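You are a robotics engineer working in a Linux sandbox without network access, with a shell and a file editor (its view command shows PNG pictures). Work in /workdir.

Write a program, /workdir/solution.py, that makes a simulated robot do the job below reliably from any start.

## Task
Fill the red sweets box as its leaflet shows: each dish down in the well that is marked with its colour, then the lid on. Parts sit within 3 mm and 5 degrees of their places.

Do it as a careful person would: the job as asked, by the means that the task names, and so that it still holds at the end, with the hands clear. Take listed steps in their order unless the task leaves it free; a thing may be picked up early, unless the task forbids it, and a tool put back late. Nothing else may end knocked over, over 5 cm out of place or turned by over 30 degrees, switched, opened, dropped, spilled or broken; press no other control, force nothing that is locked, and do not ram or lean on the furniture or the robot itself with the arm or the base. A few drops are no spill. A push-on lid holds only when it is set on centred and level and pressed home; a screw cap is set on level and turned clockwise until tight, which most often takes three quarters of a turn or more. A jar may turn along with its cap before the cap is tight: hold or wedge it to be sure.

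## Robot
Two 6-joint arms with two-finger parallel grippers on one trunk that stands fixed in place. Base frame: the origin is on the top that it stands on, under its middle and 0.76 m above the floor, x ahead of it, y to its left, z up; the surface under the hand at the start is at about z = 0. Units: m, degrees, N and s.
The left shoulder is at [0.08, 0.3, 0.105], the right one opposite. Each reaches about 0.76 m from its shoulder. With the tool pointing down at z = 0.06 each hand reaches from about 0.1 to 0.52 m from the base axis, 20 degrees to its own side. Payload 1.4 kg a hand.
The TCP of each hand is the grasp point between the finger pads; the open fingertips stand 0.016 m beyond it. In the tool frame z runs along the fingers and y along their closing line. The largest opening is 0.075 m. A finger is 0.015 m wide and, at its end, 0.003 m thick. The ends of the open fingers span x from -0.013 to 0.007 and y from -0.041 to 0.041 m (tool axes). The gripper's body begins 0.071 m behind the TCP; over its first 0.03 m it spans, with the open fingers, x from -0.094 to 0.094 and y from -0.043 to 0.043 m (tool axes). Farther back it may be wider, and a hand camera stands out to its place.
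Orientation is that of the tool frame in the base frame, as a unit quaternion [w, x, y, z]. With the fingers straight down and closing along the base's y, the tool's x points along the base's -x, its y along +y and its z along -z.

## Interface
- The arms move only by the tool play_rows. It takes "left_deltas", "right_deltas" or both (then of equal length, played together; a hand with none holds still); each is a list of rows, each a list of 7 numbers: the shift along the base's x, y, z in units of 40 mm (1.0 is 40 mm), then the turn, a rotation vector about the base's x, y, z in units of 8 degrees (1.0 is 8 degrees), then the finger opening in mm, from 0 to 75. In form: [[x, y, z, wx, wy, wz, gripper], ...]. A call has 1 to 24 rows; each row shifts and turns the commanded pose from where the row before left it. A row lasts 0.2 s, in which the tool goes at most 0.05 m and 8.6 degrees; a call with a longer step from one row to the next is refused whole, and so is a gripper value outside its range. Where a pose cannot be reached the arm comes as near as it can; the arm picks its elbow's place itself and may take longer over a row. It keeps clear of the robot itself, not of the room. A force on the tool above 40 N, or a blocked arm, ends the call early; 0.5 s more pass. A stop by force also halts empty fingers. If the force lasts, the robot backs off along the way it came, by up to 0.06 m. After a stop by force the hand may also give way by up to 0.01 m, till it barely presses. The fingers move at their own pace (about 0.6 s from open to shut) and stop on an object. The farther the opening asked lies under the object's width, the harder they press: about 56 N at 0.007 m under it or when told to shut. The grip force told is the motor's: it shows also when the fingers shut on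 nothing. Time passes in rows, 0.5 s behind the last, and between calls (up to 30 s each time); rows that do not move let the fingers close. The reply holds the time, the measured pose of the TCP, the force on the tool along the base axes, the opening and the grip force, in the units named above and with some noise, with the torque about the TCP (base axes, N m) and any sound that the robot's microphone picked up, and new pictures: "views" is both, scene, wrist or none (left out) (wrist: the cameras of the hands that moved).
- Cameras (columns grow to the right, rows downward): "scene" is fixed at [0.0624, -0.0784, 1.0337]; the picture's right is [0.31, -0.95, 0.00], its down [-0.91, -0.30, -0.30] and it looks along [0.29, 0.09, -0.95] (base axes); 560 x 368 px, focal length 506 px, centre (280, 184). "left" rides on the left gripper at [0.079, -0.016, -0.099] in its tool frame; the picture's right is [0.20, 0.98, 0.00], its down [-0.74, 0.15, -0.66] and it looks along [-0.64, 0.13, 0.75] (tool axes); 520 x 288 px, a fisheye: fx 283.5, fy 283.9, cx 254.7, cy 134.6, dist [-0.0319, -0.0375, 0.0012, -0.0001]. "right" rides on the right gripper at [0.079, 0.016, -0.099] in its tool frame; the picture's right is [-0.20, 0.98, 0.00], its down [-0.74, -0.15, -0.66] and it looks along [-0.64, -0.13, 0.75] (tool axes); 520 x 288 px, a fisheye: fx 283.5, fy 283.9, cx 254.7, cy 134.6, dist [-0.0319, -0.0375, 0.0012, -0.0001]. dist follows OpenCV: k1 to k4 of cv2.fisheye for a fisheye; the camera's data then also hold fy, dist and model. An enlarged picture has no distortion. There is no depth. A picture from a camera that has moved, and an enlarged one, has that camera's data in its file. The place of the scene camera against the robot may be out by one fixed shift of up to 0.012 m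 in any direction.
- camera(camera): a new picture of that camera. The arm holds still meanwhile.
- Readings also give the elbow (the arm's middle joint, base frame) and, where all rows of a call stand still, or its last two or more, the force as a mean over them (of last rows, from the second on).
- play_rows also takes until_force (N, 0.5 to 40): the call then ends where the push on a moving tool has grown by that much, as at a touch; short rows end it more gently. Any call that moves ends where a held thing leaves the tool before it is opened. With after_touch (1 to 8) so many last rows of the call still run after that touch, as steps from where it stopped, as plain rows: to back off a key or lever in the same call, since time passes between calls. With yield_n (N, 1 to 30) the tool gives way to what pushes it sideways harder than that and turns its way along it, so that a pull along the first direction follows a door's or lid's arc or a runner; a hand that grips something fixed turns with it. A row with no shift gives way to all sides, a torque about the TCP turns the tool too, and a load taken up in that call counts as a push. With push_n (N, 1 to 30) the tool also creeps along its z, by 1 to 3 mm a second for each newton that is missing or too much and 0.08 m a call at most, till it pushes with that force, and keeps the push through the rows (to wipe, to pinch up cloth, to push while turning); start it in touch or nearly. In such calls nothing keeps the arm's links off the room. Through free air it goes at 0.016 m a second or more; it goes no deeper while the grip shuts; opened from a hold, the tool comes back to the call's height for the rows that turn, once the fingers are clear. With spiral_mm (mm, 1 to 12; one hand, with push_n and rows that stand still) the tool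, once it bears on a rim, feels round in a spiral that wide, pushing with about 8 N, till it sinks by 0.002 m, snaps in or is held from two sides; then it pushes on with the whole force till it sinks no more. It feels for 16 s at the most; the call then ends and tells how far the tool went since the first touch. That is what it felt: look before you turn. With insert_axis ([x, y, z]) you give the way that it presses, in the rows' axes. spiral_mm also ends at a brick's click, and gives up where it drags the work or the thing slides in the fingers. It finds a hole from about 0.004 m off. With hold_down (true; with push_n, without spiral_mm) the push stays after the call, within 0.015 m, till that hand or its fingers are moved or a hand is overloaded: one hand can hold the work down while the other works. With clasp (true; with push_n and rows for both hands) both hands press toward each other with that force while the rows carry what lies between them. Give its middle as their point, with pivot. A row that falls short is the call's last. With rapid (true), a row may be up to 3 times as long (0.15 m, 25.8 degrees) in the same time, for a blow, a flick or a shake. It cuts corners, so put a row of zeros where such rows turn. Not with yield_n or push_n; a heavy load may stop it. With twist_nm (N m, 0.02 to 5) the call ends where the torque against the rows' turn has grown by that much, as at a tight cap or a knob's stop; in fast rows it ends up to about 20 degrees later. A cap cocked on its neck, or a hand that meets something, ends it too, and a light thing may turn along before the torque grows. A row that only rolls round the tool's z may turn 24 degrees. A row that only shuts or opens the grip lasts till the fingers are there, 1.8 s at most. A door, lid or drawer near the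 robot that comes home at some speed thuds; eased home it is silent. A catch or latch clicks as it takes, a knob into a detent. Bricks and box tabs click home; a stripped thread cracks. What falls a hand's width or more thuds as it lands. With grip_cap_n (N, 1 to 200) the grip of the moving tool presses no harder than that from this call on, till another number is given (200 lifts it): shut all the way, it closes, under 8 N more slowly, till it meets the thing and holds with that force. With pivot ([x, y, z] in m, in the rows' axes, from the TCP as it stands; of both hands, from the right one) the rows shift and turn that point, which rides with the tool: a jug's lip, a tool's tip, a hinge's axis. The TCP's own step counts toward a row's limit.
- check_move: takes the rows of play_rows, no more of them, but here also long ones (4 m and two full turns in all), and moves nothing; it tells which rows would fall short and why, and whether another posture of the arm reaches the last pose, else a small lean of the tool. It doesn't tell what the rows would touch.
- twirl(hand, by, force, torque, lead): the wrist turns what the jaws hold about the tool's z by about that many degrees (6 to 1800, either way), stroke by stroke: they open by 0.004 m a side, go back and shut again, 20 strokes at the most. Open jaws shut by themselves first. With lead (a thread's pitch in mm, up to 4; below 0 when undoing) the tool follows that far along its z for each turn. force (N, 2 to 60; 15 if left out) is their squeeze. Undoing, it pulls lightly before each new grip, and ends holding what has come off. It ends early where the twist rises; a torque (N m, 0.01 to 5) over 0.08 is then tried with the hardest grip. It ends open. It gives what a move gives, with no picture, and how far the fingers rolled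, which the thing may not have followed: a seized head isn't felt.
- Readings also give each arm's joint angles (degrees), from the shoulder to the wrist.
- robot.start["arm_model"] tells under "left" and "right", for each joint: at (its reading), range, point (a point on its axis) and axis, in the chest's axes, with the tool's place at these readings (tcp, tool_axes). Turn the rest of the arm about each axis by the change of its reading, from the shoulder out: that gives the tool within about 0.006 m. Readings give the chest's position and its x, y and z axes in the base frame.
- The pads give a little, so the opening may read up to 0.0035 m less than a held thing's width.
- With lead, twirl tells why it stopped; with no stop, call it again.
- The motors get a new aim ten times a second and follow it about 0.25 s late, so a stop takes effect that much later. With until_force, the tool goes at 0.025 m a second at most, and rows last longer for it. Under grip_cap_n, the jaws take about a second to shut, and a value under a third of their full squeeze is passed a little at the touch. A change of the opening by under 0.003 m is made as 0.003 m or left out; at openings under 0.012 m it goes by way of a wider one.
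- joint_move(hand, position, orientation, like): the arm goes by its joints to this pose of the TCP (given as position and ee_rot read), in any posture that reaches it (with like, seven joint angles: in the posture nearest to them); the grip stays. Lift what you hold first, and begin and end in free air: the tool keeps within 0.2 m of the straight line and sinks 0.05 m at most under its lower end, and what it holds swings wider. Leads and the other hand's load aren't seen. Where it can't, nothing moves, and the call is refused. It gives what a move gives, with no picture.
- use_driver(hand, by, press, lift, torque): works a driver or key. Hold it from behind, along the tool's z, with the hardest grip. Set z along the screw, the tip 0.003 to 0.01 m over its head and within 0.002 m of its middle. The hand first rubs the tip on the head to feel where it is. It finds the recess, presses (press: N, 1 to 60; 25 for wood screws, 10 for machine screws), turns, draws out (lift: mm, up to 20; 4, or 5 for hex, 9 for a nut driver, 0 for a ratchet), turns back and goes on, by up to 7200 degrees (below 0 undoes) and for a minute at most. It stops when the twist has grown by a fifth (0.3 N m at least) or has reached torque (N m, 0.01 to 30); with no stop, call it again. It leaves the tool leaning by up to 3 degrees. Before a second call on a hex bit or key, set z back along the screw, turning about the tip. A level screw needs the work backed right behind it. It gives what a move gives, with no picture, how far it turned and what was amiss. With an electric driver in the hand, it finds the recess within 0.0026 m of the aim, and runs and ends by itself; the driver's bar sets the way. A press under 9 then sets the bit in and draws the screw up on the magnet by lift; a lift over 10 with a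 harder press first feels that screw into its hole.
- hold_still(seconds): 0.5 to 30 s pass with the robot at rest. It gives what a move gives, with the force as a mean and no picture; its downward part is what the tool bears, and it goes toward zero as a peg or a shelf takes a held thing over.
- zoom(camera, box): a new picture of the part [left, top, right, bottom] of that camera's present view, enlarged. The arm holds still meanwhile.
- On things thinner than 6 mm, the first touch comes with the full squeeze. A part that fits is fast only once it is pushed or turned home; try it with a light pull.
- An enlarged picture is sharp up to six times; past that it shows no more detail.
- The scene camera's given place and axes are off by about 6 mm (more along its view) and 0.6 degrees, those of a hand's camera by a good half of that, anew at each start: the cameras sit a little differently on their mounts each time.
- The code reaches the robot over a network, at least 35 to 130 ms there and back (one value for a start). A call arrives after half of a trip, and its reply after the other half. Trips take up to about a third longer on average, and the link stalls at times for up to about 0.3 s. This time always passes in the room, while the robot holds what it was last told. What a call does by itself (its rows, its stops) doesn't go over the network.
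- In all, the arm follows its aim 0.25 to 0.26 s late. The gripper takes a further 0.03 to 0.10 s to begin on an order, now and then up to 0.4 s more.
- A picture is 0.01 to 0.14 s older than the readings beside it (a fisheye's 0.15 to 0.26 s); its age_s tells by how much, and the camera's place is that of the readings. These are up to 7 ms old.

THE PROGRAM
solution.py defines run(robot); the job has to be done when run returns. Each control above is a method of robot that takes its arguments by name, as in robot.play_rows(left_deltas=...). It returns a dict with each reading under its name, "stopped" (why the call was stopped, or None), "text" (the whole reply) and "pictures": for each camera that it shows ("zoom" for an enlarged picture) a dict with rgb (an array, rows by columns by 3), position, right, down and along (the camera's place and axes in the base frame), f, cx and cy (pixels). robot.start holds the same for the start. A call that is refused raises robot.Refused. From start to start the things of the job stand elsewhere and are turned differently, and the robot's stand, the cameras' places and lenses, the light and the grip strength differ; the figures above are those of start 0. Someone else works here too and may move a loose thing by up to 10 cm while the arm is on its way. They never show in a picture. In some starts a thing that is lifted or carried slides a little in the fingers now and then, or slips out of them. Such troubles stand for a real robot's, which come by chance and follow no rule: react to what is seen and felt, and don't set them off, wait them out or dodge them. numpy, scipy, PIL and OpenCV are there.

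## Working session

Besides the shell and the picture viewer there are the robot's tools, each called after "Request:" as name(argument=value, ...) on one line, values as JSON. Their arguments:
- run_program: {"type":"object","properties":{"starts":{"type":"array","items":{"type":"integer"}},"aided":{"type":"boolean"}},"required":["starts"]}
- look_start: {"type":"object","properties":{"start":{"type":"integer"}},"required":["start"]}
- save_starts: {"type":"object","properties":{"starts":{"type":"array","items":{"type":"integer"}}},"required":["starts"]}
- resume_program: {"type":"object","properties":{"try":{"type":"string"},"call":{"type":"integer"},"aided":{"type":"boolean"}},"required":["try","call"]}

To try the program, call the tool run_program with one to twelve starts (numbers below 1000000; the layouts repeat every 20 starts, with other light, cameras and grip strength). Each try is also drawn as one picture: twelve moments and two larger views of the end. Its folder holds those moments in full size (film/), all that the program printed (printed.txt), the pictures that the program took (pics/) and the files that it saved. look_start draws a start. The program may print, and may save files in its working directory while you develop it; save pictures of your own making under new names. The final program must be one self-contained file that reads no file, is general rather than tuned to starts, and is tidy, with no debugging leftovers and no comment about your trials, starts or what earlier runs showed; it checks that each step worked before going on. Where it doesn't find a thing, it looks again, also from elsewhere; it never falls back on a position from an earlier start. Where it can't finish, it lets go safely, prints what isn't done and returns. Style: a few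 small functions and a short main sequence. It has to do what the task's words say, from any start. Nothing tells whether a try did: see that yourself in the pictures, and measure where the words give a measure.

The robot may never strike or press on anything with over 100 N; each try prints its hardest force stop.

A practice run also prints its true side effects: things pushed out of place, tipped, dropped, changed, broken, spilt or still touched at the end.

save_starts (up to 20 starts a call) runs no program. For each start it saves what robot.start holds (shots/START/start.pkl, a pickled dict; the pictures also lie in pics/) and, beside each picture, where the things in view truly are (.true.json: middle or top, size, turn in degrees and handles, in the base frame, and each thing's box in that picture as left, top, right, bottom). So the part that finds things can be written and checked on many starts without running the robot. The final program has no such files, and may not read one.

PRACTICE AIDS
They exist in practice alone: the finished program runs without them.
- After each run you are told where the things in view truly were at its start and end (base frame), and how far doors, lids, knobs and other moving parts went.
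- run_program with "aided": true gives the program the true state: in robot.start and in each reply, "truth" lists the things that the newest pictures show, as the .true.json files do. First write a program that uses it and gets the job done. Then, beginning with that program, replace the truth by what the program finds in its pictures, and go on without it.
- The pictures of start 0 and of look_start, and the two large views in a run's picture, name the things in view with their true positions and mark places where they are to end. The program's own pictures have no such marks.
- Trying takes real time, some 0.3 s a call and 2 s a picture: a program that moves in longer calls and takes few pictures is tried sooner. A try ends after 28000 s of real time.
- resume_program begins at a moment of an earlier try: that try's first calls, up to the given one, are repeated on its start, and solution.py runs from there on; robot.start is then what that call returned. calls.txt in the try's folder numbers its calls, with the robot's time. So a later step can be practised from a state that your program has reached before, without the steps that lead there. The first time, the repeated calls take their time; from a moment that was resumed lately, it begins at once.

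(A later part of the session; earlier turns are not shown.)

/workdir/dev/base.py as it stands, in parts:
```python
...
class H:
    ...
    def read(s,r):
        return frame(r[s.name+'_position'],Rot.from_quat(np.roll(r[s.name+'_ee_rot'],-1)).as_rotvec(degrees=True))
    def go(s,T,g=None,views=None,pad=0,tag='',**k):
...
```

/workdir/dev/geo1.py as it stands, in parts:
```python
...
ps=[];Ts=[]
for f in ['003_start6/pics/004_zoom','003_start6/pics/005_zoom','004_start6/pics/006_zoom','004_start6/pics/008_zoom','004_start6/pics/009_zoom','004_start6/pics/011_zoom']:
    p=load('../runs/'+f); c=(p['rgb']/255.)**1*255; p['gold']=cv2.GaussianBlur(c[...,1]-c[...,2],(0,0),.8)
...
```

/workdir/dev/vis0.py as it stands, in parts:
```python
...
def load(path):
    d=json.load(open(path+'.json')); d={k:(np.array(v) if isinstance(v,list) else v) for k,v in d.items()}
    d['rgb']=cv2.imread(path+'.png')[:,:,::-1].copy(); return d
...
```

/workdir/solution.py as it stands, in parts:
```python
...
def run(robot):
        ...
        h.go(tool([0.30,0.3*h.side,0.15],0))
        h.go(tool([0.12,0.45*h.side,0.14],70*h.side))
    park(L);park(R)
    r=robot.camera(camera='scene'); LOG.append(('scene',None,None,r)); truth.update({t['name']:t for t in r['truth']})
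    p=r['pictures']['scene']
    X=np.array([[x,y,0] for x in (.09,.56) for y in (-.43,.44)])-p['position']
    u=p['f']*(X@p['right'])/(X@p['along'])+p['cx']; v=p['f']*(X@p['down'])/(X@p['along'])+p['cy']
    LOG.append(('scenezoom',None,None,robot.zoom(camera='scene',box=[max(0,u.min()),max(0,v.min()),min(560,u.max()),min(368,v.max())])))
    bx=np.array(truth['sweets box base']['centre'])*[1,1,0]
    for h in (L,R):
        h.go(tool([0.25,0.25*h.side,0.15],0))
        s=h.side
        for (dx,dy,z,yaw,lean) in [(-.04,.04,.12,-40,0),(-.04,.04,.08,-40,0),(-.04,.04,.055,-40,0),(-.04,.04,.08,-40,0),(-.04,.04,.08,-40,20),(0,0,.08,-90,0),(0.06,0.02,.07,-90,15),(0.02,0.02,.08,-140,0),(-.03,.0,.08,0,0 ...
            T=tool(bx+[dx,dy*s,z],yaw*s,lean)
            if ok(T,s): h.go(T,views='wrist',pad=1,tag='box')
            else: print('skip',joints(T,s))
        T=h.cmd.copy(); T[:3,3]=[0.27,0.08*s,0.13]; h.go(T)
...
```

View /workdir/tmp/a.png

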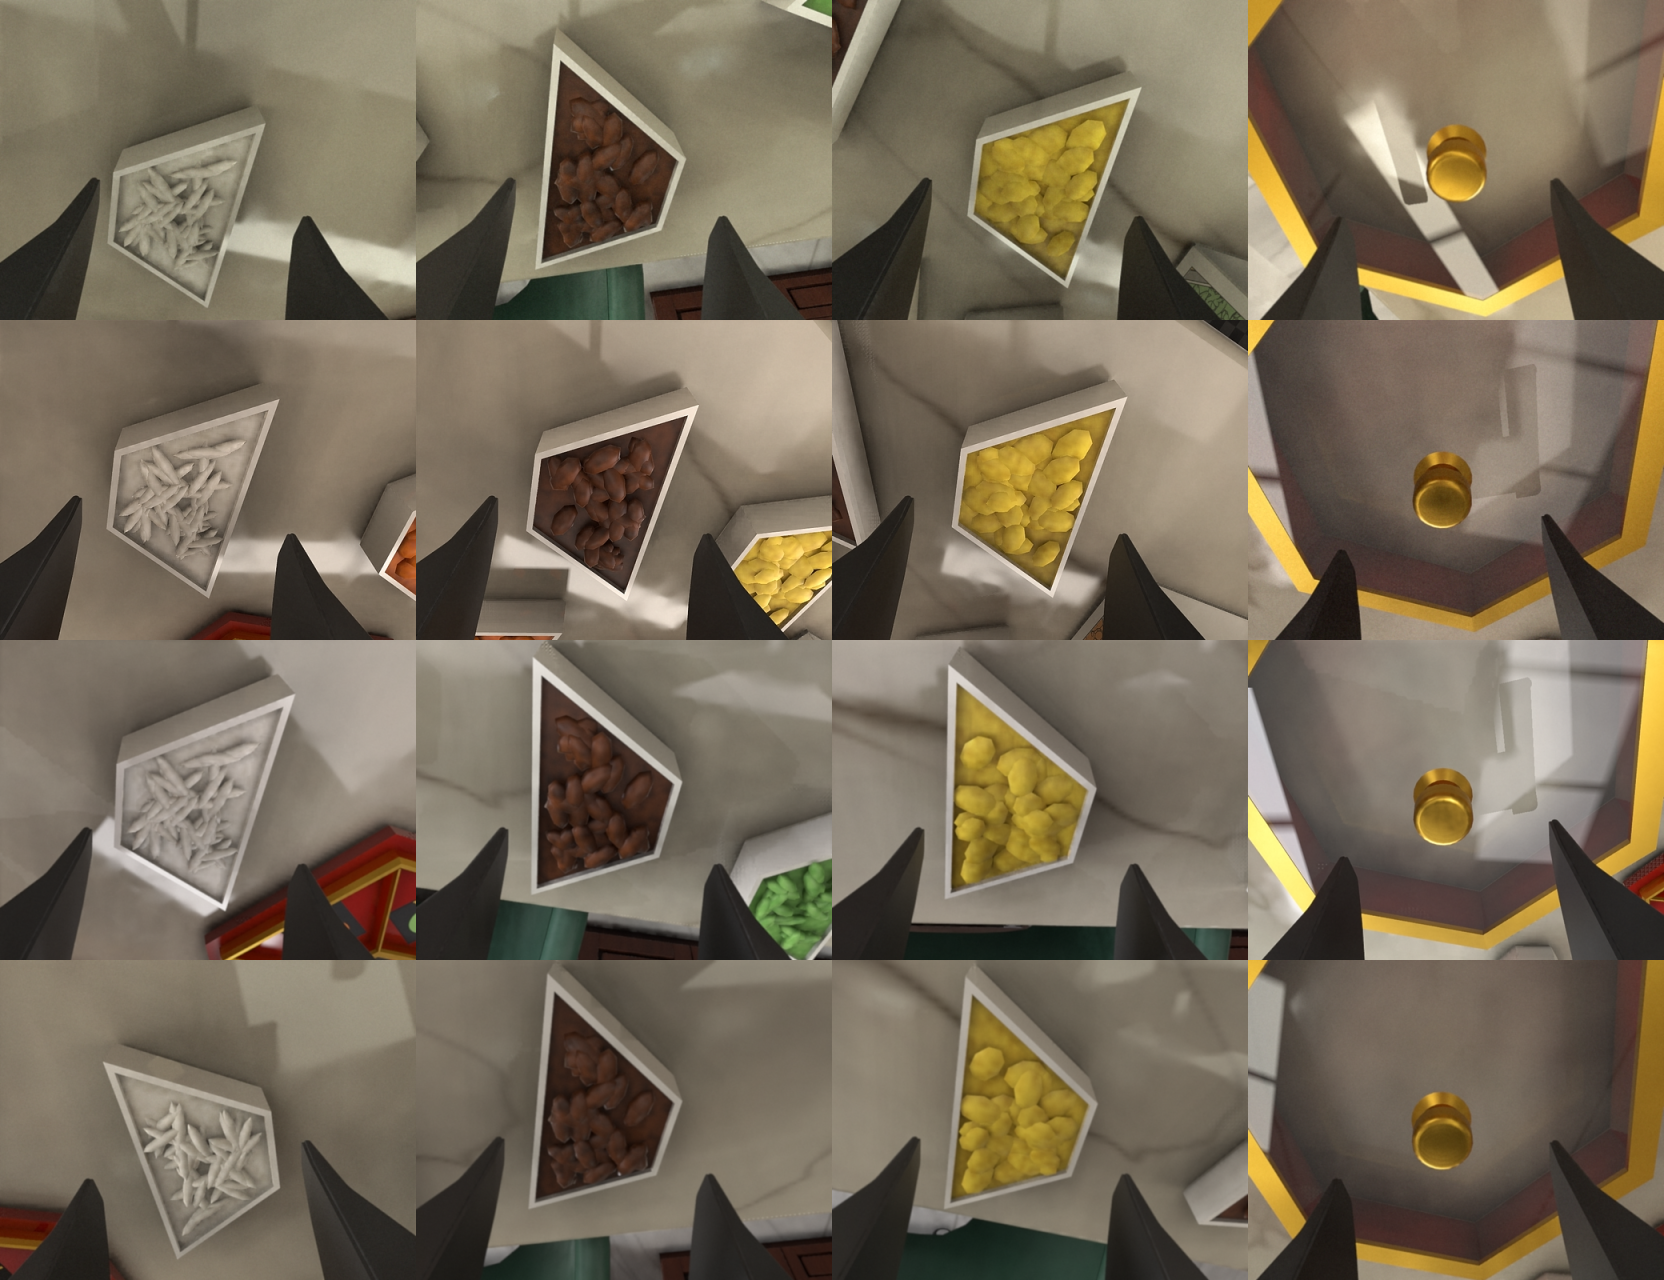

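View /workdir/tmp/b.png

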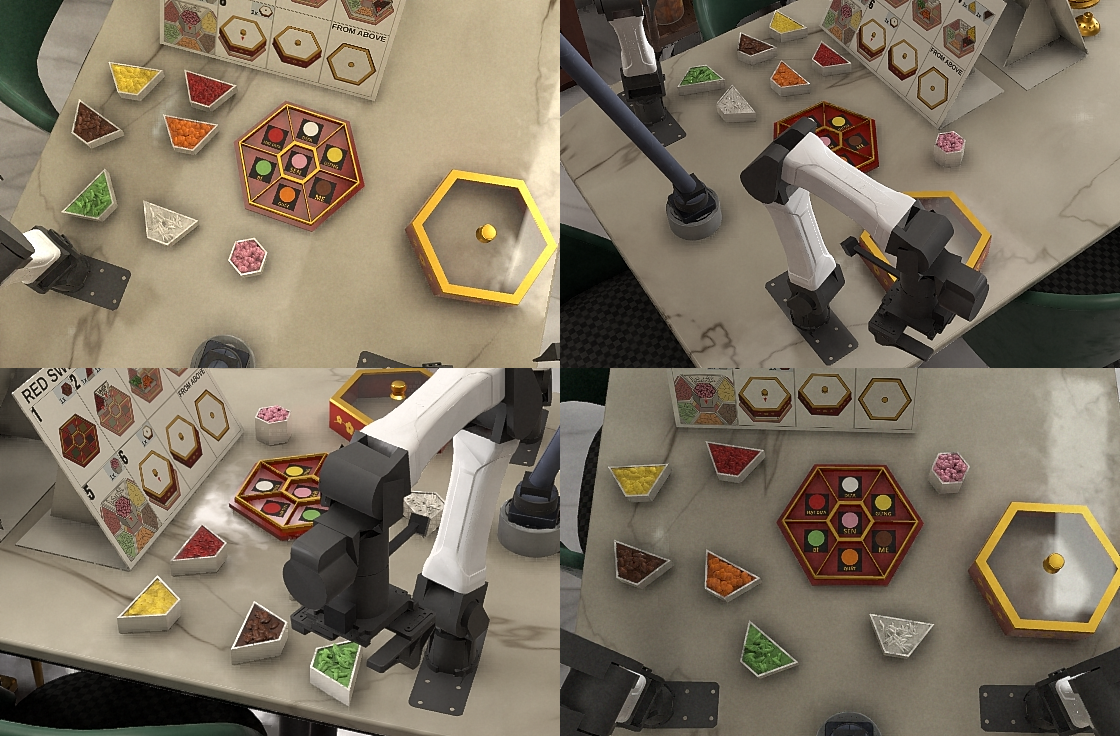

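```bash
cd /workdir; cat > dev/p1_vision.py <<'EOF'
import cv2
import numpy as np
from scipy.optimize import linear_sum_assignment
from scipy.spatial.transform import Rotation

MM = 0.001


# ---------------------------------------------------------------- geometry

def frame(shift=(0, 0, 0), turn=(0, 0, 0)):
    """A pose (4 x 4) from a shift and a rotation vector in degrees."""
    pose = np.eye(4)
    pose[:3, :3] = Rotation.from_rotvec(turn, degrees=True).as_matrix()
    pose[:3, 3] = shift
    return pose


def spot(x, y, z=0.0, yaw=0.0):
    return frame((x, y, z), (0, 0, yaw))


def carried(pose, points):
    return points @ pose[:3, :3].T + pose[:3, 3]


def turn_of(pose):
    return Rotation.from_matrix(pose[:3, :3]).as_rotvec(degrees=True)


def yaw_of(pose):
    return np.degrees(np.arctan2(pose[1, 0] - pose[0, 1], pose[0, 0] + pose[1, 1]))


def tilt_of(pose):
    return np.degrees(np.arccos(np.clip(pose[2, 2], -1, 1)))


inv, norm = np.linalg.inv, np.linalg.norm


# ---------------------------------------------------------------- the parts

WHITE, GOLD, RED = range(3)     # the channels in which edges are sought


def hexagon(apothem):
    angles = np.radians(np.arange(30, 390, 60))
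    return np.c_[np.cos(angles), np.sin(angles)] * apothem / np.cos(np.pi / 6)


def trapezoid(inset=0.0):
    """The outline of an outer dish; its long side faces +x."""
    x = 0.028 - inset
    long, short = (0.03435 + np.array([x, -x]) * np.tan(np.pi / 6) - inset / np.cos(np.pi / 6))
    return np.array([(x, -long), (x, long), (-x, short), (-x, -short)])


def edges(outline, top, drop, channel, hole=False, step=0.003):
    """Points on the border of a face that is bright in a channel.

    Each row: x, y, z, the way out of the face (x, y), how far the bright side wall reaches down, the channel.
    """
    rows = []
    for a, b in zip(outline, np.roll(outline, -1, axis=0)):
        length = norm(b - a)
        if length > 0.005:
            out = np.array([b[1] - a[1], a[0] - b[0]]) / length * (-1 if hole else 1)
            for share in np.linspace(0.003, length - 0.003, int(length / step)) / length:
                rows.append([*(a + share * (b - a)), top, *out, drop, channel])
    return np.array(rows)


class Shape:
    def __init__(self, outline, height, symmetry, *edge_sets):
        self.outline, self.height, self.symmetry = outline, height, symmetry
        self.edges = np.vstack(edge_sets)


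RIM, CAP, FLOOR, WALL = 0.003, 0.0034, 0.010, 0.022
DIVIDER = np.array([(0.041, -0.00075), (0.108, -0.00075), (0.108, 0.00075), (0.041, 0.00075)])
OUTER_DISH = Shape(trapezoid(), 0.030, 360,
                   edges(trapezoid(), 0.030, 0, WHITE, step=0.002),
                   edges(trapezoid(RIM), 0.030, 0, WHITE, hole=True, step=0.002))
MIDDLE_DISH = Shape(hexagon(0.028), 0.046, 60,
                    edges(hexagon(0.028), 0.046, 0, WHITE, step=0.002),
                    edges(hexagon(0.028 - RIM), 0.046, 0, WHITE, hole=True, step=0.002))
BOX = Shape(hexagon(0.097), WALL, 60,
            edges(hexagon(0.106), FLOOR, FLOOR, RED),
            *[edges(hexagon(a), WALL, CAP, GOLD, hole)
              for a, hole in ((0.097, False), (0.095, True), (0.035, False), (0.030, True))],
            *[edges(DIVIDER @ spot(0, 0, 0, a)[:2, :2].T, WALL, CAP, GOLD) for a in range(30, 390, 60)])
LID = Shape(hexagon(0.103), 0.055, 60,
            edges(hexagon(0.103), 0.055, 0.002, GOLD),
            edges(hexagon(0.090), 0.055, 0.002, GOLD, hole=True))


# ---------------------------------------------------------------- seeing

class View:
    """A picture, and the pose of the camera that took it."""

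    def __init__(self, picture):
        self.picture = picture
        self.pose = frame(picture["position"], turn_of(np.array([picture[a] for a in ("right", "down", "along")]).T))
        self.rgb = picture["rgb"].astype(np.float32)
        r, g, b = cv2.split(cv2.GaussianBlur(self.rgb, (0, 0), 0.7))
        self.channels = cv2.merge([np.minimum(g, b), g - b, r - g])

    def pixels(self, points):
        x, y, z = np.moveaxis(carried(inv(self.pose), points), -1, 0)
        p = self.picture
        if p.get("model") == "fisheye":
            radius = np.hypot(x, y) + 1e-12
            angle = np.minimum(np.arctan2(radius, z), 1.3)
            scale = angle * np.polyval([*p["dist"][::-1], 1], angle ** 2) / radius
        else:
            scale = 1 / np.maximum(z, 1e-3)
        return np.stack([p["f"] * x * scale + p["cx"], p.get("fy", p["f"]) * y * scale + p["cy"]], -1) - 0.5

    def within(self, pixels, border=2):
        return np.all((pixels > border) & (pixels < np.array(self.rgb.shape[1::-1]) - 1 - border), axis=-1)


def sampled(image, pixels):
    return cv2.remap(image, pixels.astype(np.float32), None, cv2.INTER_LINEAR, borderMode=cv2.BORDER_REPLICATE)


def hidden(points, eye, shape, pose, grow):
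    """Which points a body hides from the eye."""
    a, b = shape.outline, np.roll(shape.outline, -1, axis=0)
    sides = np.c_[b[:, 1] - a[:, 1], a[:, 0] - b[:, 0]] / norm(b - a, axis=1)[:, None]
    normals = np.vstack([np.c_[sides, np.zeros(len(a))], (0, 0, 1), (0, 0, -1)])
    offsets = np.r_[np.sum(sides * a, axis=1), shape.height, 0] + grow
    near, far = (carried(inv(pose), p) @ normals.T - offsets for p in (points, eye))
    cross = near / (near - far + 1e-12)
    return np.where(near > far, cross, 0).max(axis=1).clip(0) < np.where(near < far, cross, 1).min(axis=1).clip(None, 1)


def visible_edges(view, shape, pose, blockers):
    """The shape's edge points in view: their places and outward directions in its frame, and their channels."""
    eye = view.pose[:3, 3]
    points, channel = shape.edges[:, :3].copy(), shape.edges[:, 6].astype(int)
    out = np.c_[shape.edges[:, 3:5], np.zeros(len(points))]
    facing = np.sum((carried(inv(pose), eye) - points) * out, axis=1) > 0
    points[:, 2] -= facing * shape.edges[:, 5]
    world = carried(pose, points)
    seen = view.within(view.pixels(world)) & ~((channel == RED) & hidden(world, eye, shape, pose, MM))
    for blocker in blockers:
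        seen &= ~hidden(world, eye, *blocker, 0.7 * MM)
    return points[seen], out[seen], channel[seen]


def edge_offsets(view, pose, points, out, channel, reach):
    """How far (pixels) the picture's edges lie from the points, along which directions, and pixels a metre."""
    at = view.pixels(carried(pose, points))
    along, outward = (view.pixels(carried(pose, points + 0.1 * MM * d)) - at for d in (np.cross(out, (0, 0, 1)), out))
    scale = np.maximum(norm(along, axis=1), norm(outward, axis=1)) / (0.1 * MM)
    along /= norm(along, axis=1)[:, None]
    across = along[:, ::-1] * (1, -1)
    across *= np.sign(np.sum(across * outward, axis=1))[:, None]
    steps = np.linspace(-1, 1, 33) * np.maximum(reach * scale, 2)[:, None]
    line = at[:, None] + steps[..., None] * across[:, None]
    fall = sum(sign * sampled(view.channels, line + (side * along - 0.75 * sign * across)[:, None])
               for sign in (1, -1) for side in (-1.5, 0, 1.5))[np.arange(len(at)), :, channel] / 3
    peak = (fall[:, 1:-1] >= fall[:, :-2]) & (fall[:, 1:-1] > fall[:, 2:]) & (fall[:, 1:-1] > 2.5)
    worth = peak * np.abs(fall[:, 1:-1]) * np.exp(-np.linspace(-1, 1, 33)[1:-1] ** 2)
    row, best = np.arange(len(at)), worth.argmax(axis=1) + 1
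    before, top, after = (fall[row, best + i] for i in (-1, 0, 1))
    offset = steps[row, best] + steps[:, 17] * (after - before) / np.maximum(4 * top - 2 * after - 2 * before, 1e-6)
    return np.where(peak.any(axis=1), offset, np.nan), across, scale


def fit(view, shape, pose, blockers=(), doubt=(0.01, 3.0), reaches=(5, 4, 3, 2, 1.5, 1.2, 1)):
    """Draws the shape's edges onto those in the picture. Gives its pose and the share of edge points that agree.

    doubt: how far the height (m) and the tilt (degrees) of the first pose may be out.
    """
    first, share = pose, 0.0
    stiffness = np.array([0.02, 0.02, doubt[0], doubt[1], doubt[1], 10.0]) ** -2.0
    units = np.r_[[0.1 * MM] * 3, [0.1] * 3]
    nudges = [frame(n[:3], n[3:]) for n in np.diag(units)]
    for reach in reaches:
        points, out, channel = visible_edges(view, shape, pose, blockers)
        if len(points) < 30:
            return pose, 0.0
        offset, across, scale = edge_offsets(view, pose, points, out, channel, reach * MM)
        at = view.pixels(carried(pose, points))
        slope = np.array([np.sum((view.pixels(carried(pose @ n, points)) - at) * across, axis=1)
                          for n in nudges]).T / units
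        found, offset = np.isfinite(offset), np.nan_to_num(offset)
        drift = np.r_[(inv(first) @ pose)[:3, 3], turn_of(inv(first) @ pose)]
        width = np.maximum(0.3 * reach * MM * scale, 0.6)
        step = np.zeros(6)
        for _ in range(5):
            weight = 0.2 * found / (width * (1 + ((offset - slope @ step) / width) ** 2)) ** 2
            step = np.linalg.solve(slope.T * weight @ slope + np.diag(stiffness),
                                   slope.T * weight @ offset - stiffness * drift)
        pose = pose @ frame(step[:3], step[3:])
        share = np.mean(found & (np.abs(offset - slope @ step) < 1.5 * width))
    return pose, share


def candidates(view, shape, guess, reach, swing=180, count=3, cell=0.002):
    """The poses within reach (m) and swing (degrees) of the guess where the picture has edges like the shape's."""
    rim = shape.edges[shape.edges[:, 2] == shape.height]
    half, span = int(norm(rim[:, :2], axis=1).max() / cell) + 2, int(reach / cell)
    axis = (np.arange(4 * (half + span) + 2) - 2 * (half + span) - 0.5) * cell / 2
    x, y = np.meshgrid(axis, axis)
    pixels = view.pixels(carried(guess, np.dstack([x, y, np.full_like(x, shape.height)])))
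    grain = norm(pixels[len(axis) // 2, len(axis) // 2] - pixels[len(axis) // 2 + 1, len(axis) // 2 + 1])
    plan = sampled(cv2.GaussianBlur(view.channels[..., int(rim[0, 6])], (0, 0), 0.3 * grain), pixels)
    slope = (cv2.Sobel(plan, -1, 1, 0) + 1j * cv2.Sobel(plan, -1, 0, 1)) / 8 * view.within(pixels)
    lines = slope ** 2 / (np.abs(slope) ** 2 + 3.0 ** 2)
    lines = cv2.resize(np.dstack([lines.real, lines.imag]).astype(np.float32), None, fx=0.5, fy=0.5,
                       interpolation=cv2.INTER_AREA)
    lines = cv2.GaussianBlur(lines, (0, 0), 0.8)
    swing, scores = min(swing, shape.symmetry / 2), []
    yaws = np.linspace(-swing, swing, int(swing * half / 40) + 3)
    for yaw in yaws:
        turn = np.exp(1j * np.radians(yaw))
        at, way = (rim[:, 0] + 1j * rim[:, 1]) * turn / cell, ((rim[:, 3] + 1j * rim[:, 4]) * turn) ** 2
        stencil = np.zeros((2 * half + 1, 2 * half + 1, 2), np.float32)
        np.add.at(stencil, (np.rint(at.imag).astype(int) + half, np.rint(at.real).astype(int) + half),
                  np.c_[way.real, way.imag] / len(rim))
        scores.append(cv2.matchTemplate(lines, stencil, cv2.TM_CCORR))
    score, which, poses = np.max(scores, axis=0), np.argmax(scores, axis=0), []
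    for _ in range(count):
        row, column = np.unravel_index(score.argmax(), score.shape)
        poses.append(guess @ spot((column - span) * cell, (row - span) * cell, 0, yaws[which[row, column]]))
        cv2.circle(score, (int(column), int(row)), 4, -1.0, -1)
    return poses
EOF
cat > dev/t1.py <<'EOF'
from p1_vision import *
import pickle,time,sys
np.set_printoptions(precision=2,suppress=True,linewidth=170)
def readpose(r,n): return frame(r[n+'_position'],Rotation.from_quat(np.roll(r[n+'_ee_rot'],-1)).as_rotvec(degrees=True))
if __name__=='__main__':
  out=[]
  for s in (0,3,8,14):
    L=pickle.load(open(f'../runs/005_start{s}/log.pkl','rb'))
    t=[t for t in L[0][3]['truth'] if 'base' in t['name']][0]
    B=spot(*t['centre'][:2],0,t['yaw']+90)
    for tag,n,T,r in L:
        if tag!='box': continue
        v=View(r['pictures'][n]); t0=time.time()
        P,sh=max((fit(v,BOX,c,doubt=(.02,6)) for c in candidates(v,BOX,B,.04,12)),key=lambda x:x[1])
        P,sh=fit(v,BOX,P,doubt=(.02,6),reaches=(2,1.5,1,1))
        M=readpose(r,n); Tr=B@inv(P)@M
        q=np.array(r[n+'_joint angles']); b=q[0]*(-1 if n=='left' else 1)
        A=spot(0,0,0,-b)[:3,:3]
        out.append((s,n,q,M,Tr))
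        if s in (3,8): print(s,n,f'{sh:.2f} {time.time()-t0:.2f}s',q[[0,1,3,4,5,6]].round(0),'dp',(Tr-M)[:3,3]*1000,'dR(arm)',A@turn_of(Tr@inv(M)))
  pickle.dump(out,open('calib.pkl','wb'))
EOF
cd dev; python3 t1.py
```

```text
3 left 0.81 0.24s [50. 22. 79. 79. 90. 10.] dp [ 3.56  4.72 -1.47] dR(arm) [3.34 0.2  1.42]
3 left 0.65 0.28s [50. 22. 88. 70. 90. 10.] dp [ 3.08  4.7  -0.05] dR(arm) [3.62 0.51 1.46]
3 left 0.56 0.25s [50. 23. 93. 64. 90. 10.] dp [ 3.84  5.3  -0.5 ] dR(arm) [3.21 0.44 1.21]
3 left 0.67 0.25s [50. 22. 88. 70. 90. 10.] dp [ 3.37  5.05 -1.4 ] dR(arm) [3.56 0.45 1.36]
3 left 0.68 0.25s [ 52.   4. 110.  46.  94.  11.] dp [ 4.5   6.56 -1.47] dR(arm) [2.15 0.4  2.14]
3 left 0.68 0.22s [ 54.  33.  72.  75.  90. -36.] dp [ 6.22  2.72 -0.22] dR(arm) [2.01 0.46 1.36]
3 left 0.77 0.23s [ 42.  28.  81.  61.  79. -47.] dp [ 4.35  3.79 -1.21] dR(arm) [1.88 0.82 1.82]
3 left 0.68 0.25s [ 52.  25.  85.  71.  90. -88.] dp [ 4.42  0.48 -0.22] dR(arm) [1.51 0.76 1.24]
3 left 0.67 0.23s [49. 28. 81. 72. 90. 48.] dp [ 1.52  5.99 -2.6 ] dR(arm) [3.56 0.81 1.47]
3 left 0.64 0.25s [ 51.  23.  87.  70.  90. 101.] dp [-1.06  6.68 -2.96] dR(arm) [3.36 1.06 1.47]
3 left 0.63 0.24s [48. 36. 69. 74. 90. 98.] dp [-3.1   4.01 -4.35] dR(arm) [3.55 1.56 0.88]
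3 right 0.73 0.24s [51. 24. 77. 79. 90. 11.] dp [-9.25  3.04 -1.6 ] dR(arm) [-0.77 -2.21  0.61]
3 right 0.70 0.25s [50. 24. 86. 70. 90. 11.] dp [-9.44  3.38 -1.27] dR(arm) [-1.07 -2.15  0.63]
3 right 0.65 0.25s [51. 25. 91. 65. 90. 11.] dp [-8.61  2.89 -0.3 ] dR(arm) [-0.93 -2.13  0.57]
3 right 0.74 0.24s [51. 24. 86. 70. 90. 11.] dp [-9.59  2.22 -2.34] dR(arm) [-0.97 -1.92  0.63]
3 right 0.78 0.22s [ 53.   6. 108.  46.  94.  12.] dp [-8.27  1.2  -0.66] dR(arm) [-0.38 -1.67  0.65]
3 right 0.73 0.20s [ 55.  36.  68.  76.  90. -35.] dp [-3.6  -1.56 -0.45] dR(arm) [-0.11 -1.8   0.49]
3 right 0.72 0.21s [ 43.  30.  78.  62.  79. -46.] dp [-3.59 -3.32  0.02] dR(arm) [-0.5  -1.43  0.51]
3 right 0.68 0.21s [ 53.  27.  82.  71.  90. -87.] dp [ 1.69 -0.66 -0.36] dR(arm) [ 0.61 -1.18  0.57]
3 right 0.58 0.23s [50. 29. 78. 73. 90. 50.] dp [-8.96  7.32 -1.82] dR(arm) [-0.9  -2.11  1.02]
3 right 0.59 0.24s [ 52.  25.  84.  71.  90. 102.] dp [-4.17 10.19 -0.79] dR(arm) [-0.9  -1.41  0.48]
3 right 0.59 0.24s [49. 38. 66. 76. 90. 99.] dp [-4.99 12.   -0.07] dR(arm) [-0.57 -0.92  0.6 ]
8 left 0.65 0.21s [45. 31. 66. 83. 90.  5.] dp [ 1.55 -0.31 -5.19] dR(arm) [ 3.99 -0.05 -2.17]
8 left 0.60 0.22s [45. 31. 76. 74. 90.  5.] dp [ 2.48  1.17 -5.4 ] dR(arm) [ 3.62 -0.18 -2.33]
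8 left 0.62 0.25s [45. 31. 81. 68. 90.  5.] dp [ 2.26  0.67 -4.25] dR(arm) [ 3.62 -0.18 -2.31]
8 left 0.61 0.24s [45. 31. 76. 73. 90.  5.] dp [ 2.52  1.15 -5.8 ] dR(arm) [ 3.55 -0.2  -2.38]
8 left 0.68 0.23s [ 46.  12. 101.  47.  92.   5.] dp [ 2.52  1.8  -4.84] dR(arm) [ 3.89  0.08 -1.08]
8 left 0.70 0.20s [ 49.  43.  55.  82.  90. -40.] dp [ 4.66 -0.91 -3.68] dR(arm) [ 3.51  0.12 -1.93]
8 left 0.64 0.21s [ 38.  39.  64.  68.  78. -51.] dp [ 3.7   0.17 -5.02] dR(arm) [ 3.51  0.08 -1.64]
8 left 0.66 0.21s [ 48.  33.  72.  75.  90. -92.] dp [ 4.57 -1.61 -3.  ] dR(arm) [ 3.5   0.3  -1.91]
8 left 0.72 0.20s [44. 36. 67. 77. 90. 44.] dp [ 0.11 -0.19 -7.68] dR(arm) [ 4.07 -0.17 -2.45]
8 left 0.67 0.21s [46. 31. 75. 74. 90. 96.] dp [ 1.24 -0.77 -8.9 ] dR(arm) [ 4.3   0.49 -1.95]
8 left 0.66 0.21s [44. 47. 51. 82. 90. 94.] dp [-1.25 -2.38 -9.47] dR(arm) [ 4.64  0.06 -2.19]
8 right 0.61 0.24s [45. 31. 66. 82. 90.  5.] dp [-4.    0.71  0.21] dR(arm) [-0.03 -0.81 -3.1 ]
8 right 0.58 0.24s [45. 30. 76. 74. 90.  5.] dp [-4.   -0.05  0.78] dR(arm) [ 0.04 -0.8  -3.05]
8 right 0.64 0.22s [45. 31. 81. 68. 90.  5.] dp [-3.71 -0.38  0.61] dR(arm) [ 0.25 -0.82 -2.76]
8 right 0.61 0.24s [45. 31. 76. 73. 90.  5.] dp [-3.9   0.21  0.31] dR(arm) [-0.09 -0.84 -3.03]
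8 right 0.69 0.23s [ 46.  12. 101.  47.  92.   5.] dp [-3.71 -2.26  1.21] dR(arm) [ 1.22 -0.93 -2.36]
8 right 0.68 0.20s [ 49.  43.  56.  81.  90. -40.] dp [-2.57 -1.72 -0.89] dR(arm) [ 0.37 -1.4  -3.22]
8 right 0.63 0.21s [ 38.  39.  64.  68.  78. -51.] dp [-1.18 -3.14  0.92] dR(arm) [ 0.86 -0.46 -2.63]
8 right 0.73 0.23s [ 48.  33.  72.  75.  90. -92.] dp [-1.52 -3.31 -0.48] dR(arm) [ 0.89 -1.26 -3.08]
8 right 0.72 0.22s [44. 37. 66. 77. 90. 44.] dp [-2.38  1.43 -0.85] dR(arm) [ 0.25 -0.5  -2.6 ]
8 right 0.68 0.23s [46. 31. 75. 74. 90. 96.] dp [ 0.87 -0.15  0.39] dR(arm) [ 0.52  0.17 -2.89]
8 right 0.61 0.24s [44. 47. 50. 82. 90. 94.] dp [-0.26  1.4   0.29] dR(arm) [ 0.47  0.15 -2.78]
```

```bash
cd /workdir; cat > dev/dbg.py <<'EOF'
from p1_vision import *
np.set_printoptions(precision=2,suppress=True,linewidth=170)
def readpose(r,n): return frame(r[n+'_position'],Rotation.from_quat(np.roll(r[n+'_ee_rot'],-1)).as_rotvec(degrees=True))
def canvas(v,k): return cv2.resize(v.picture['rgb'][:,:,::-1],None,fx=k,fy=k,interpolation=cv2.INTER_CUBIC)
def dots(im,uv,k,col,r=1):
    for p in (uv+.5)*k-.5: cv2.circle(im,tuple(np.round(p*16).astype(int).tolist()),int(r*16),col,-1,cv2.LINE_AA,4)
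def show(im,v,shape,pose,k,blockers=(),r=1):
    pts,out,ch=visible_edges(v,shape,pose,blockers)
    if len(pts)==0: return im
    off,ac,sc=edge_offsets(v,pose,pts,out,ch,MM)
    good=np.abs(off)<1.5*np.maximum(.3*MM*sc,.6)
    uv=v.pixels(carried(pose,pts))
    dots(im,uv[good],k,(0,255,0),r); dots(im,uv[~good],k,(255,0,255),r)
    return im
EOF
cat > dev/t2.py <<'EOF'
from dbg import *
import pickle
ims=[]
for s,n in ((3,'left'),(8,'right')):
    L=pickle.load(open(f'../runs/005_start{s}/log.pkl','rb'))
    t=[t for t in L[0][3]['truth'] if 'base' in t['name']][0]
    B=spot(*t['centre'][:2],0,t['yaw']+90)
    r=[r for tag,m,T,r in L if tag=='box' and m==n][1]
    v=View(r['pictures'][n]); M=readpose(r,n)
    P,sh=max((fit(v,BOX,c,doubt=(.02,6)) for c in candidates(v,BOX,B,.04,12)),key=lambda x:x[1])
    k=2.5; im=show(canvas(v,k),v,BOX,P,k)
    for sg in (1,-1):
        for z in (.016,0,-.02,-.04,-.06):
            for x,y,c in ((0,.0375,(255,255,0)),(0.01,.0375,(0,255,255)),(-0.01,.0375,(0,0,255)),(0,.0475,(255,255,255))):
                dots(im,v.pixels(carried(M,np.array([[x,sg*y,z]]))),k,c,2.5)
    ims.append(im)
cv2.imwrite('../tmp/a.png',np.vstack(ims))
EOF
cd dev; python3 t2.py
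```

```text
(no output)
```

View /workdir/tmp/a.png

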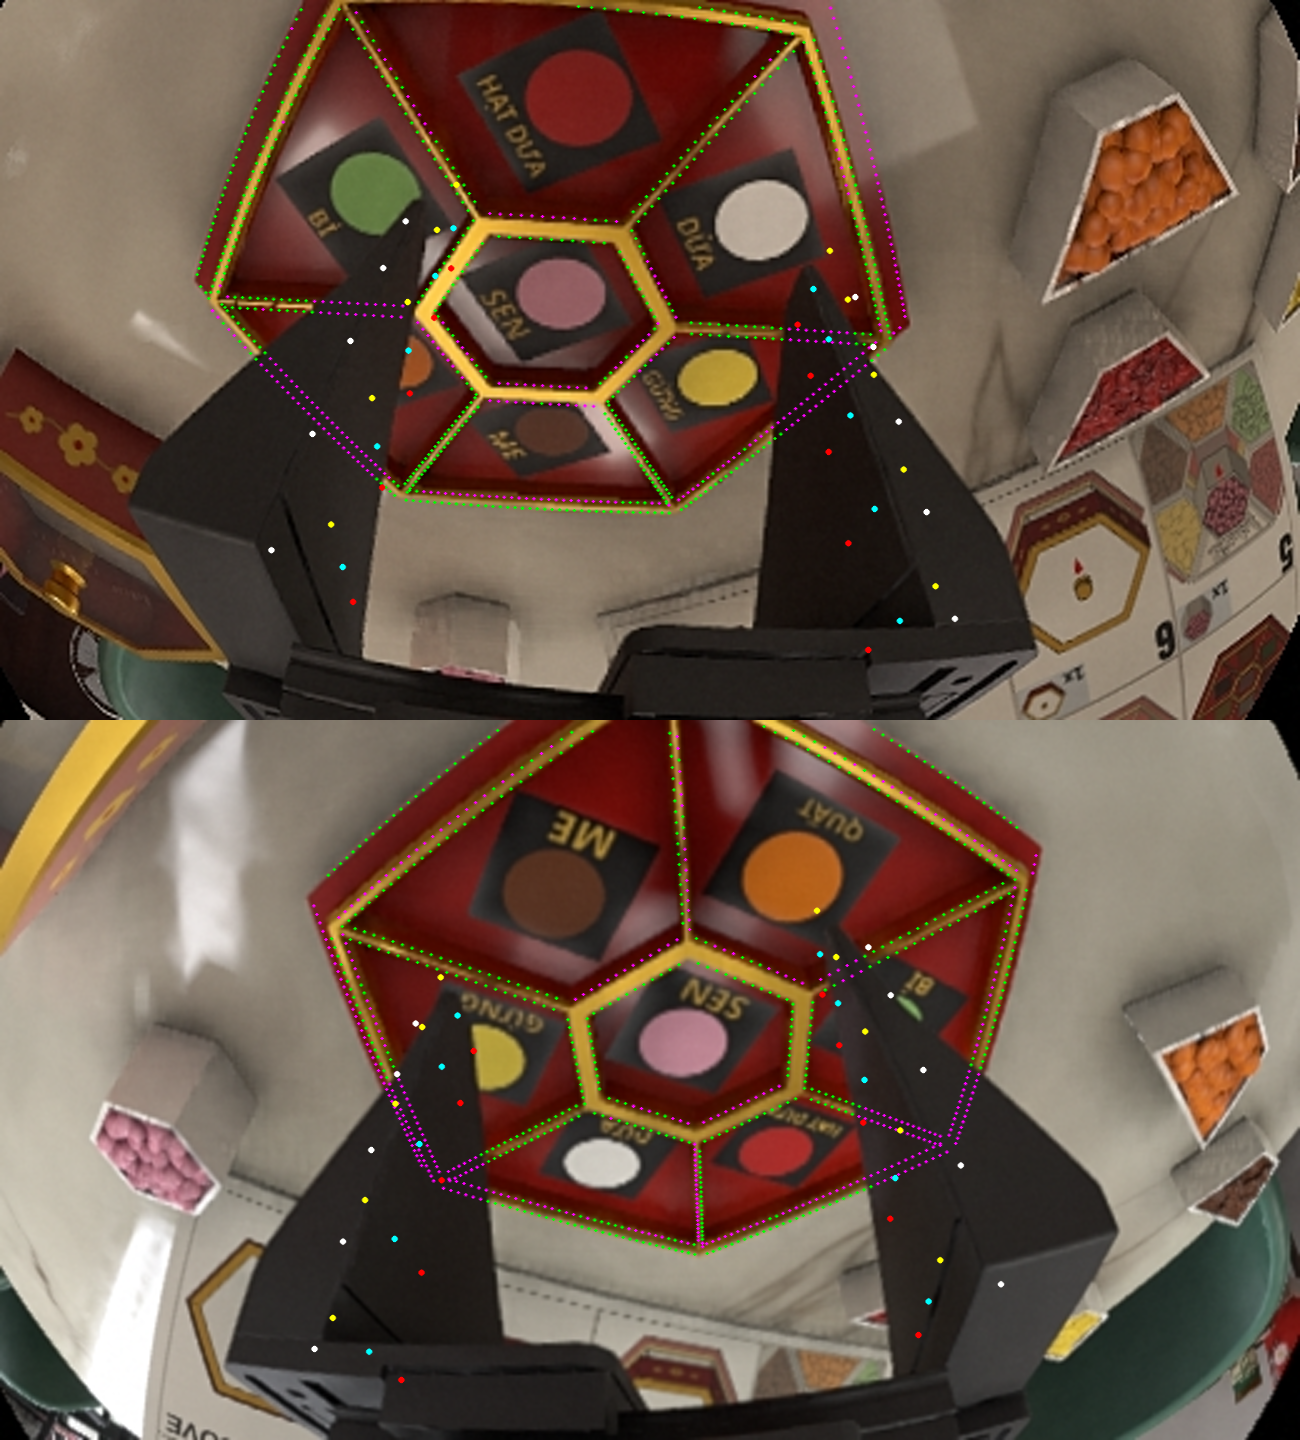

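```bash
cd /workdir; cat > dev/t3.py <<'EOF'
from dbg import *
import pickle
import p1_vision as V
# residual by edge class, zoom pictures
from vis0 import load
def classes(v,shape,P):
    pts,out,ch=visible_edges(v,shape,P,())
    off,ac,sc=edge_offsets(v,P,pts,out,ch,1.5*MM)
    at=v.pixels(carried(P,pts))
    do=np.sum((v.pixels(carried(P,pts+out*1e-4))-at)*ac,1)/.1; dz=np.sum((v.pixels(carried(P,pts+[0,0,1e-4]))-at)*ac,1)/.1
    sl=np.array([np.sum((v.pixels(carried(P@frame(n[:3],n[3:]),pts))-at)*ac,1) for n in np.diag([1e-4]*3+[.1]*3)]).T
    key=[(int(c),round(float(np.dot(p,o))*1000,1) if shape is not OUTER_DISH else int(np.abs(shape.edges[:,:2]-p[:2]).sum(1).argmin()>=len(edges(trapezoid(),0,0,0,step=.002)))) for p,o,c in zip(pts,out,ch)]
    return off,do,dz,sl,key,[(int(c),round(p[2]*1000,1)) for p,c in zip(pts,ch)]
def solve(data,fixo,fixz):
    ko=sorted({k for d in data for k in d[4]}-set(fixo)); kz=sorted({k for d in data for k in d[5]}-set(fixz))
    A=[];b=[]
    for i,(off,do,dz,sl,k1,k2) in enumerate(data):
        M=np.zeros((len(off),len(ko)+len(kz)+1+6*len(data)))
        for j in range(len(off)):
            if k1[j] in ko: M[j,ko.index(k1[j])]=do[j]
            if k2[j] in kz: M[j,len(ko)+kz.index(k2[j])]=dz[j]
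        M[:,len(ko)+len(kz)]=1
        M[:,len(ko)+len(kz)+1+6*i:][:,:6]=sl
        ok=np.isfinite(off); A.append(M[ok]); b.append(off[ok])
    A=np.vstack(A);b=np.concatenate(b);x=np.zeros(A.shape[1])
    for _ in range(20):
        w=1/(1+((b-A@x)/.6)**2)**2; x=np.linalg.solve(A.T*w@A+1e-3*np.eye(len(x)),A.T*w@b)
    print('out',dict(zip(ko,x.round(2).tolist())),'z',dict(zip(kz,x[len(ko):].round(2).tolist())),'px bias',x[len(ko)+len(kz)].round(2),'med',np.median(abs(b-A@x)).round(2))
B=spot(.355,0)
data=[]
for f in ['003_start6/pics/004_zoom','004_start6/pics/006_zoom','004_start6/pics/008_zoom','004_start6/pics/011_zoom']:
    v=View(load('../runs/'+f))
    P,sh=max((fit(v,BOX,c,doubt=(.02,6)) for c in candidates(v,BOX,B,.04,12)),key=lambda x:x[1])
    P,sh=fit(v,BOX,P,doubt=(.02,6),reaches=(2,1.5,1,1)); print(sh)
    data.append(classes(v,BOX,P))
D={'box':data,'dish':[],'hex':[],'lid':[],'raw':[]}; ims=[]
for s in (0,3,8,14):
    L=pickle.load(open(f'../runs/005_start{s}/log.pkl','rb'))
    tr={t['name']:t for r in L[:6] for t in r[3].get('truth',[])}
    for tag,n,T,r in L:
        if tag=='box':
            t=tr['sweets box base']; v=View(r['pictures'][n]); G=spot(*t['centre'][:2],0,t['yaw']+90)
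            P,sh=max((fit(v,BOX,c,doubt=(.02,6)) for c in candidates(v,BOX,G,.04,12,1)),key=lambda x:x[1])
            D['raw'].append(classes(v,BOX,P))
        if tag.endswith(' zoom'):
            t=tr[tag[:-5]]; v=View(r['pictures']['zoom'])
            shp,k=(LID,'lid') if 'lid' in tag else (MIDDLE_DISH,'hex') if 'lotus' in tag else (OUTER_DISH,'dish')
            G=spot(*t['centre'][:2],0,t['yaw']+90)
            P,sh=max((fit(v,shp,c,doubt=(.02,6)) for c in candidates(v,shp,G,.04,12)),key=lambda x:x[1])
            P,sh=fit(v,shp,P,doubt=(.02,6),reaches=(2,1.5,1,1))
            if s==3 or sh<.7: print(s,tag,round(sh,2),(P-G)[:3,3]*1000,turn_of(P@inv(G)))
            D[k].append(classes(v,shp,P))
            if s in(0,8) and (k!='dish' or 'coco' in tag): ims.append(show(canvas(v,1),v,shp,P,1))
solve(D['box'],[(2,106.0)],[(1,22.0)])
solve(D['raw'][::3],[(2,106.0)],[(1,22.0)])
solve(D['dish'],[0],[(0,30.0)])
solve(D['hex'],[(0,28.0)],[(0,46.0)])
solve(D['lid'],[(1,103.0)],[(1,55.0)])
cv2.imwrite('../tmp/a.png',np.vstack([np.hstack(ims[:3]),np.hstack(ims[3:6])]))
EOF
cd dev; python3 t3.py
```

```text
0.8499079189686924
0.6153846153846154
0.674863387978142
0.3203252032520325
3 coconut dish zoom 0.95 [-9.2549 -5.1306  0.4351] [-2.2186  2.1182 -2.0047]
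3 melon seed dish zoom 0.97 [-4.224  -2.2343  0.3464] [-2.7568  1.0924 -1.9377]
3 kumquat dish zoom 0.96 [-5.9179 -5.4237  0.0408] [-2.663   1.4123 -2.2598]
3 tamarind dish zoom 0.99 [-3.1174 -5.8843  0.4347] [-2.5929  0.068  -2.2456]
3 ginger dish zoom 1.0 [-3.7147 -2.0076  0.8616] [-2.3788 -0.1043 -1.2513]
3 lotus seed dish zoom 0.94 [-3.2201 -7.6255 -1.2549] [ 0.1355  1.457  -1.2246]
3 sweets box lid zoom 0.68 [ 3.5563 -2.1981  0.1478] [-0.1564  2.5184 -1.1022]
8 sweets box lid zoom 0.64 [ 0.0544 -3.0588 -0.2774] [-0.7619  1.7563  3.1112]
14 sweets box lid zoom 0.63 [ 5.0053 -3.2079  4.0331] [-1.3201 -1.3389  1.5962]
out {(1, -95.0): 0.36, (1, -30.0): 0.51, (1, 0.7): 0.18, (1, 0.8): 0.21, (1, 35.0): 0.03, (1, 97.0): 0.07} z {(1, np.float64(18.6)): 0.14, (2, np.float64(0.0)): -0.02, (2, np.float64(10.0)): 2.8} px bias -0.42 med 0.31
out {(1, -95.0): -0.9, (1, -30.0): -0.63, (1, 0.7): -0.49, (1, 0.8): -0.5, (1, 35.0): -0.74, (1, 97.0): -0.08} z {(1, np.float64(18.6)): 1.99, (2, np.float64(0.0)): 9.32, (2, np.float64(10.0)): 1.51} px bias 1.44 med 0.24
out {(0, 0): -0.14, (0, 1): -0.22} z {} px bias 0.05 med 0.1
out {(0, -25.0): -0.31} z {} px bias -0.04 med 0.07
out {(1, -90.0): 0.68} z {(1, np.float64(53.0)): 1.85} px bias 0.08 med 0.08
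```

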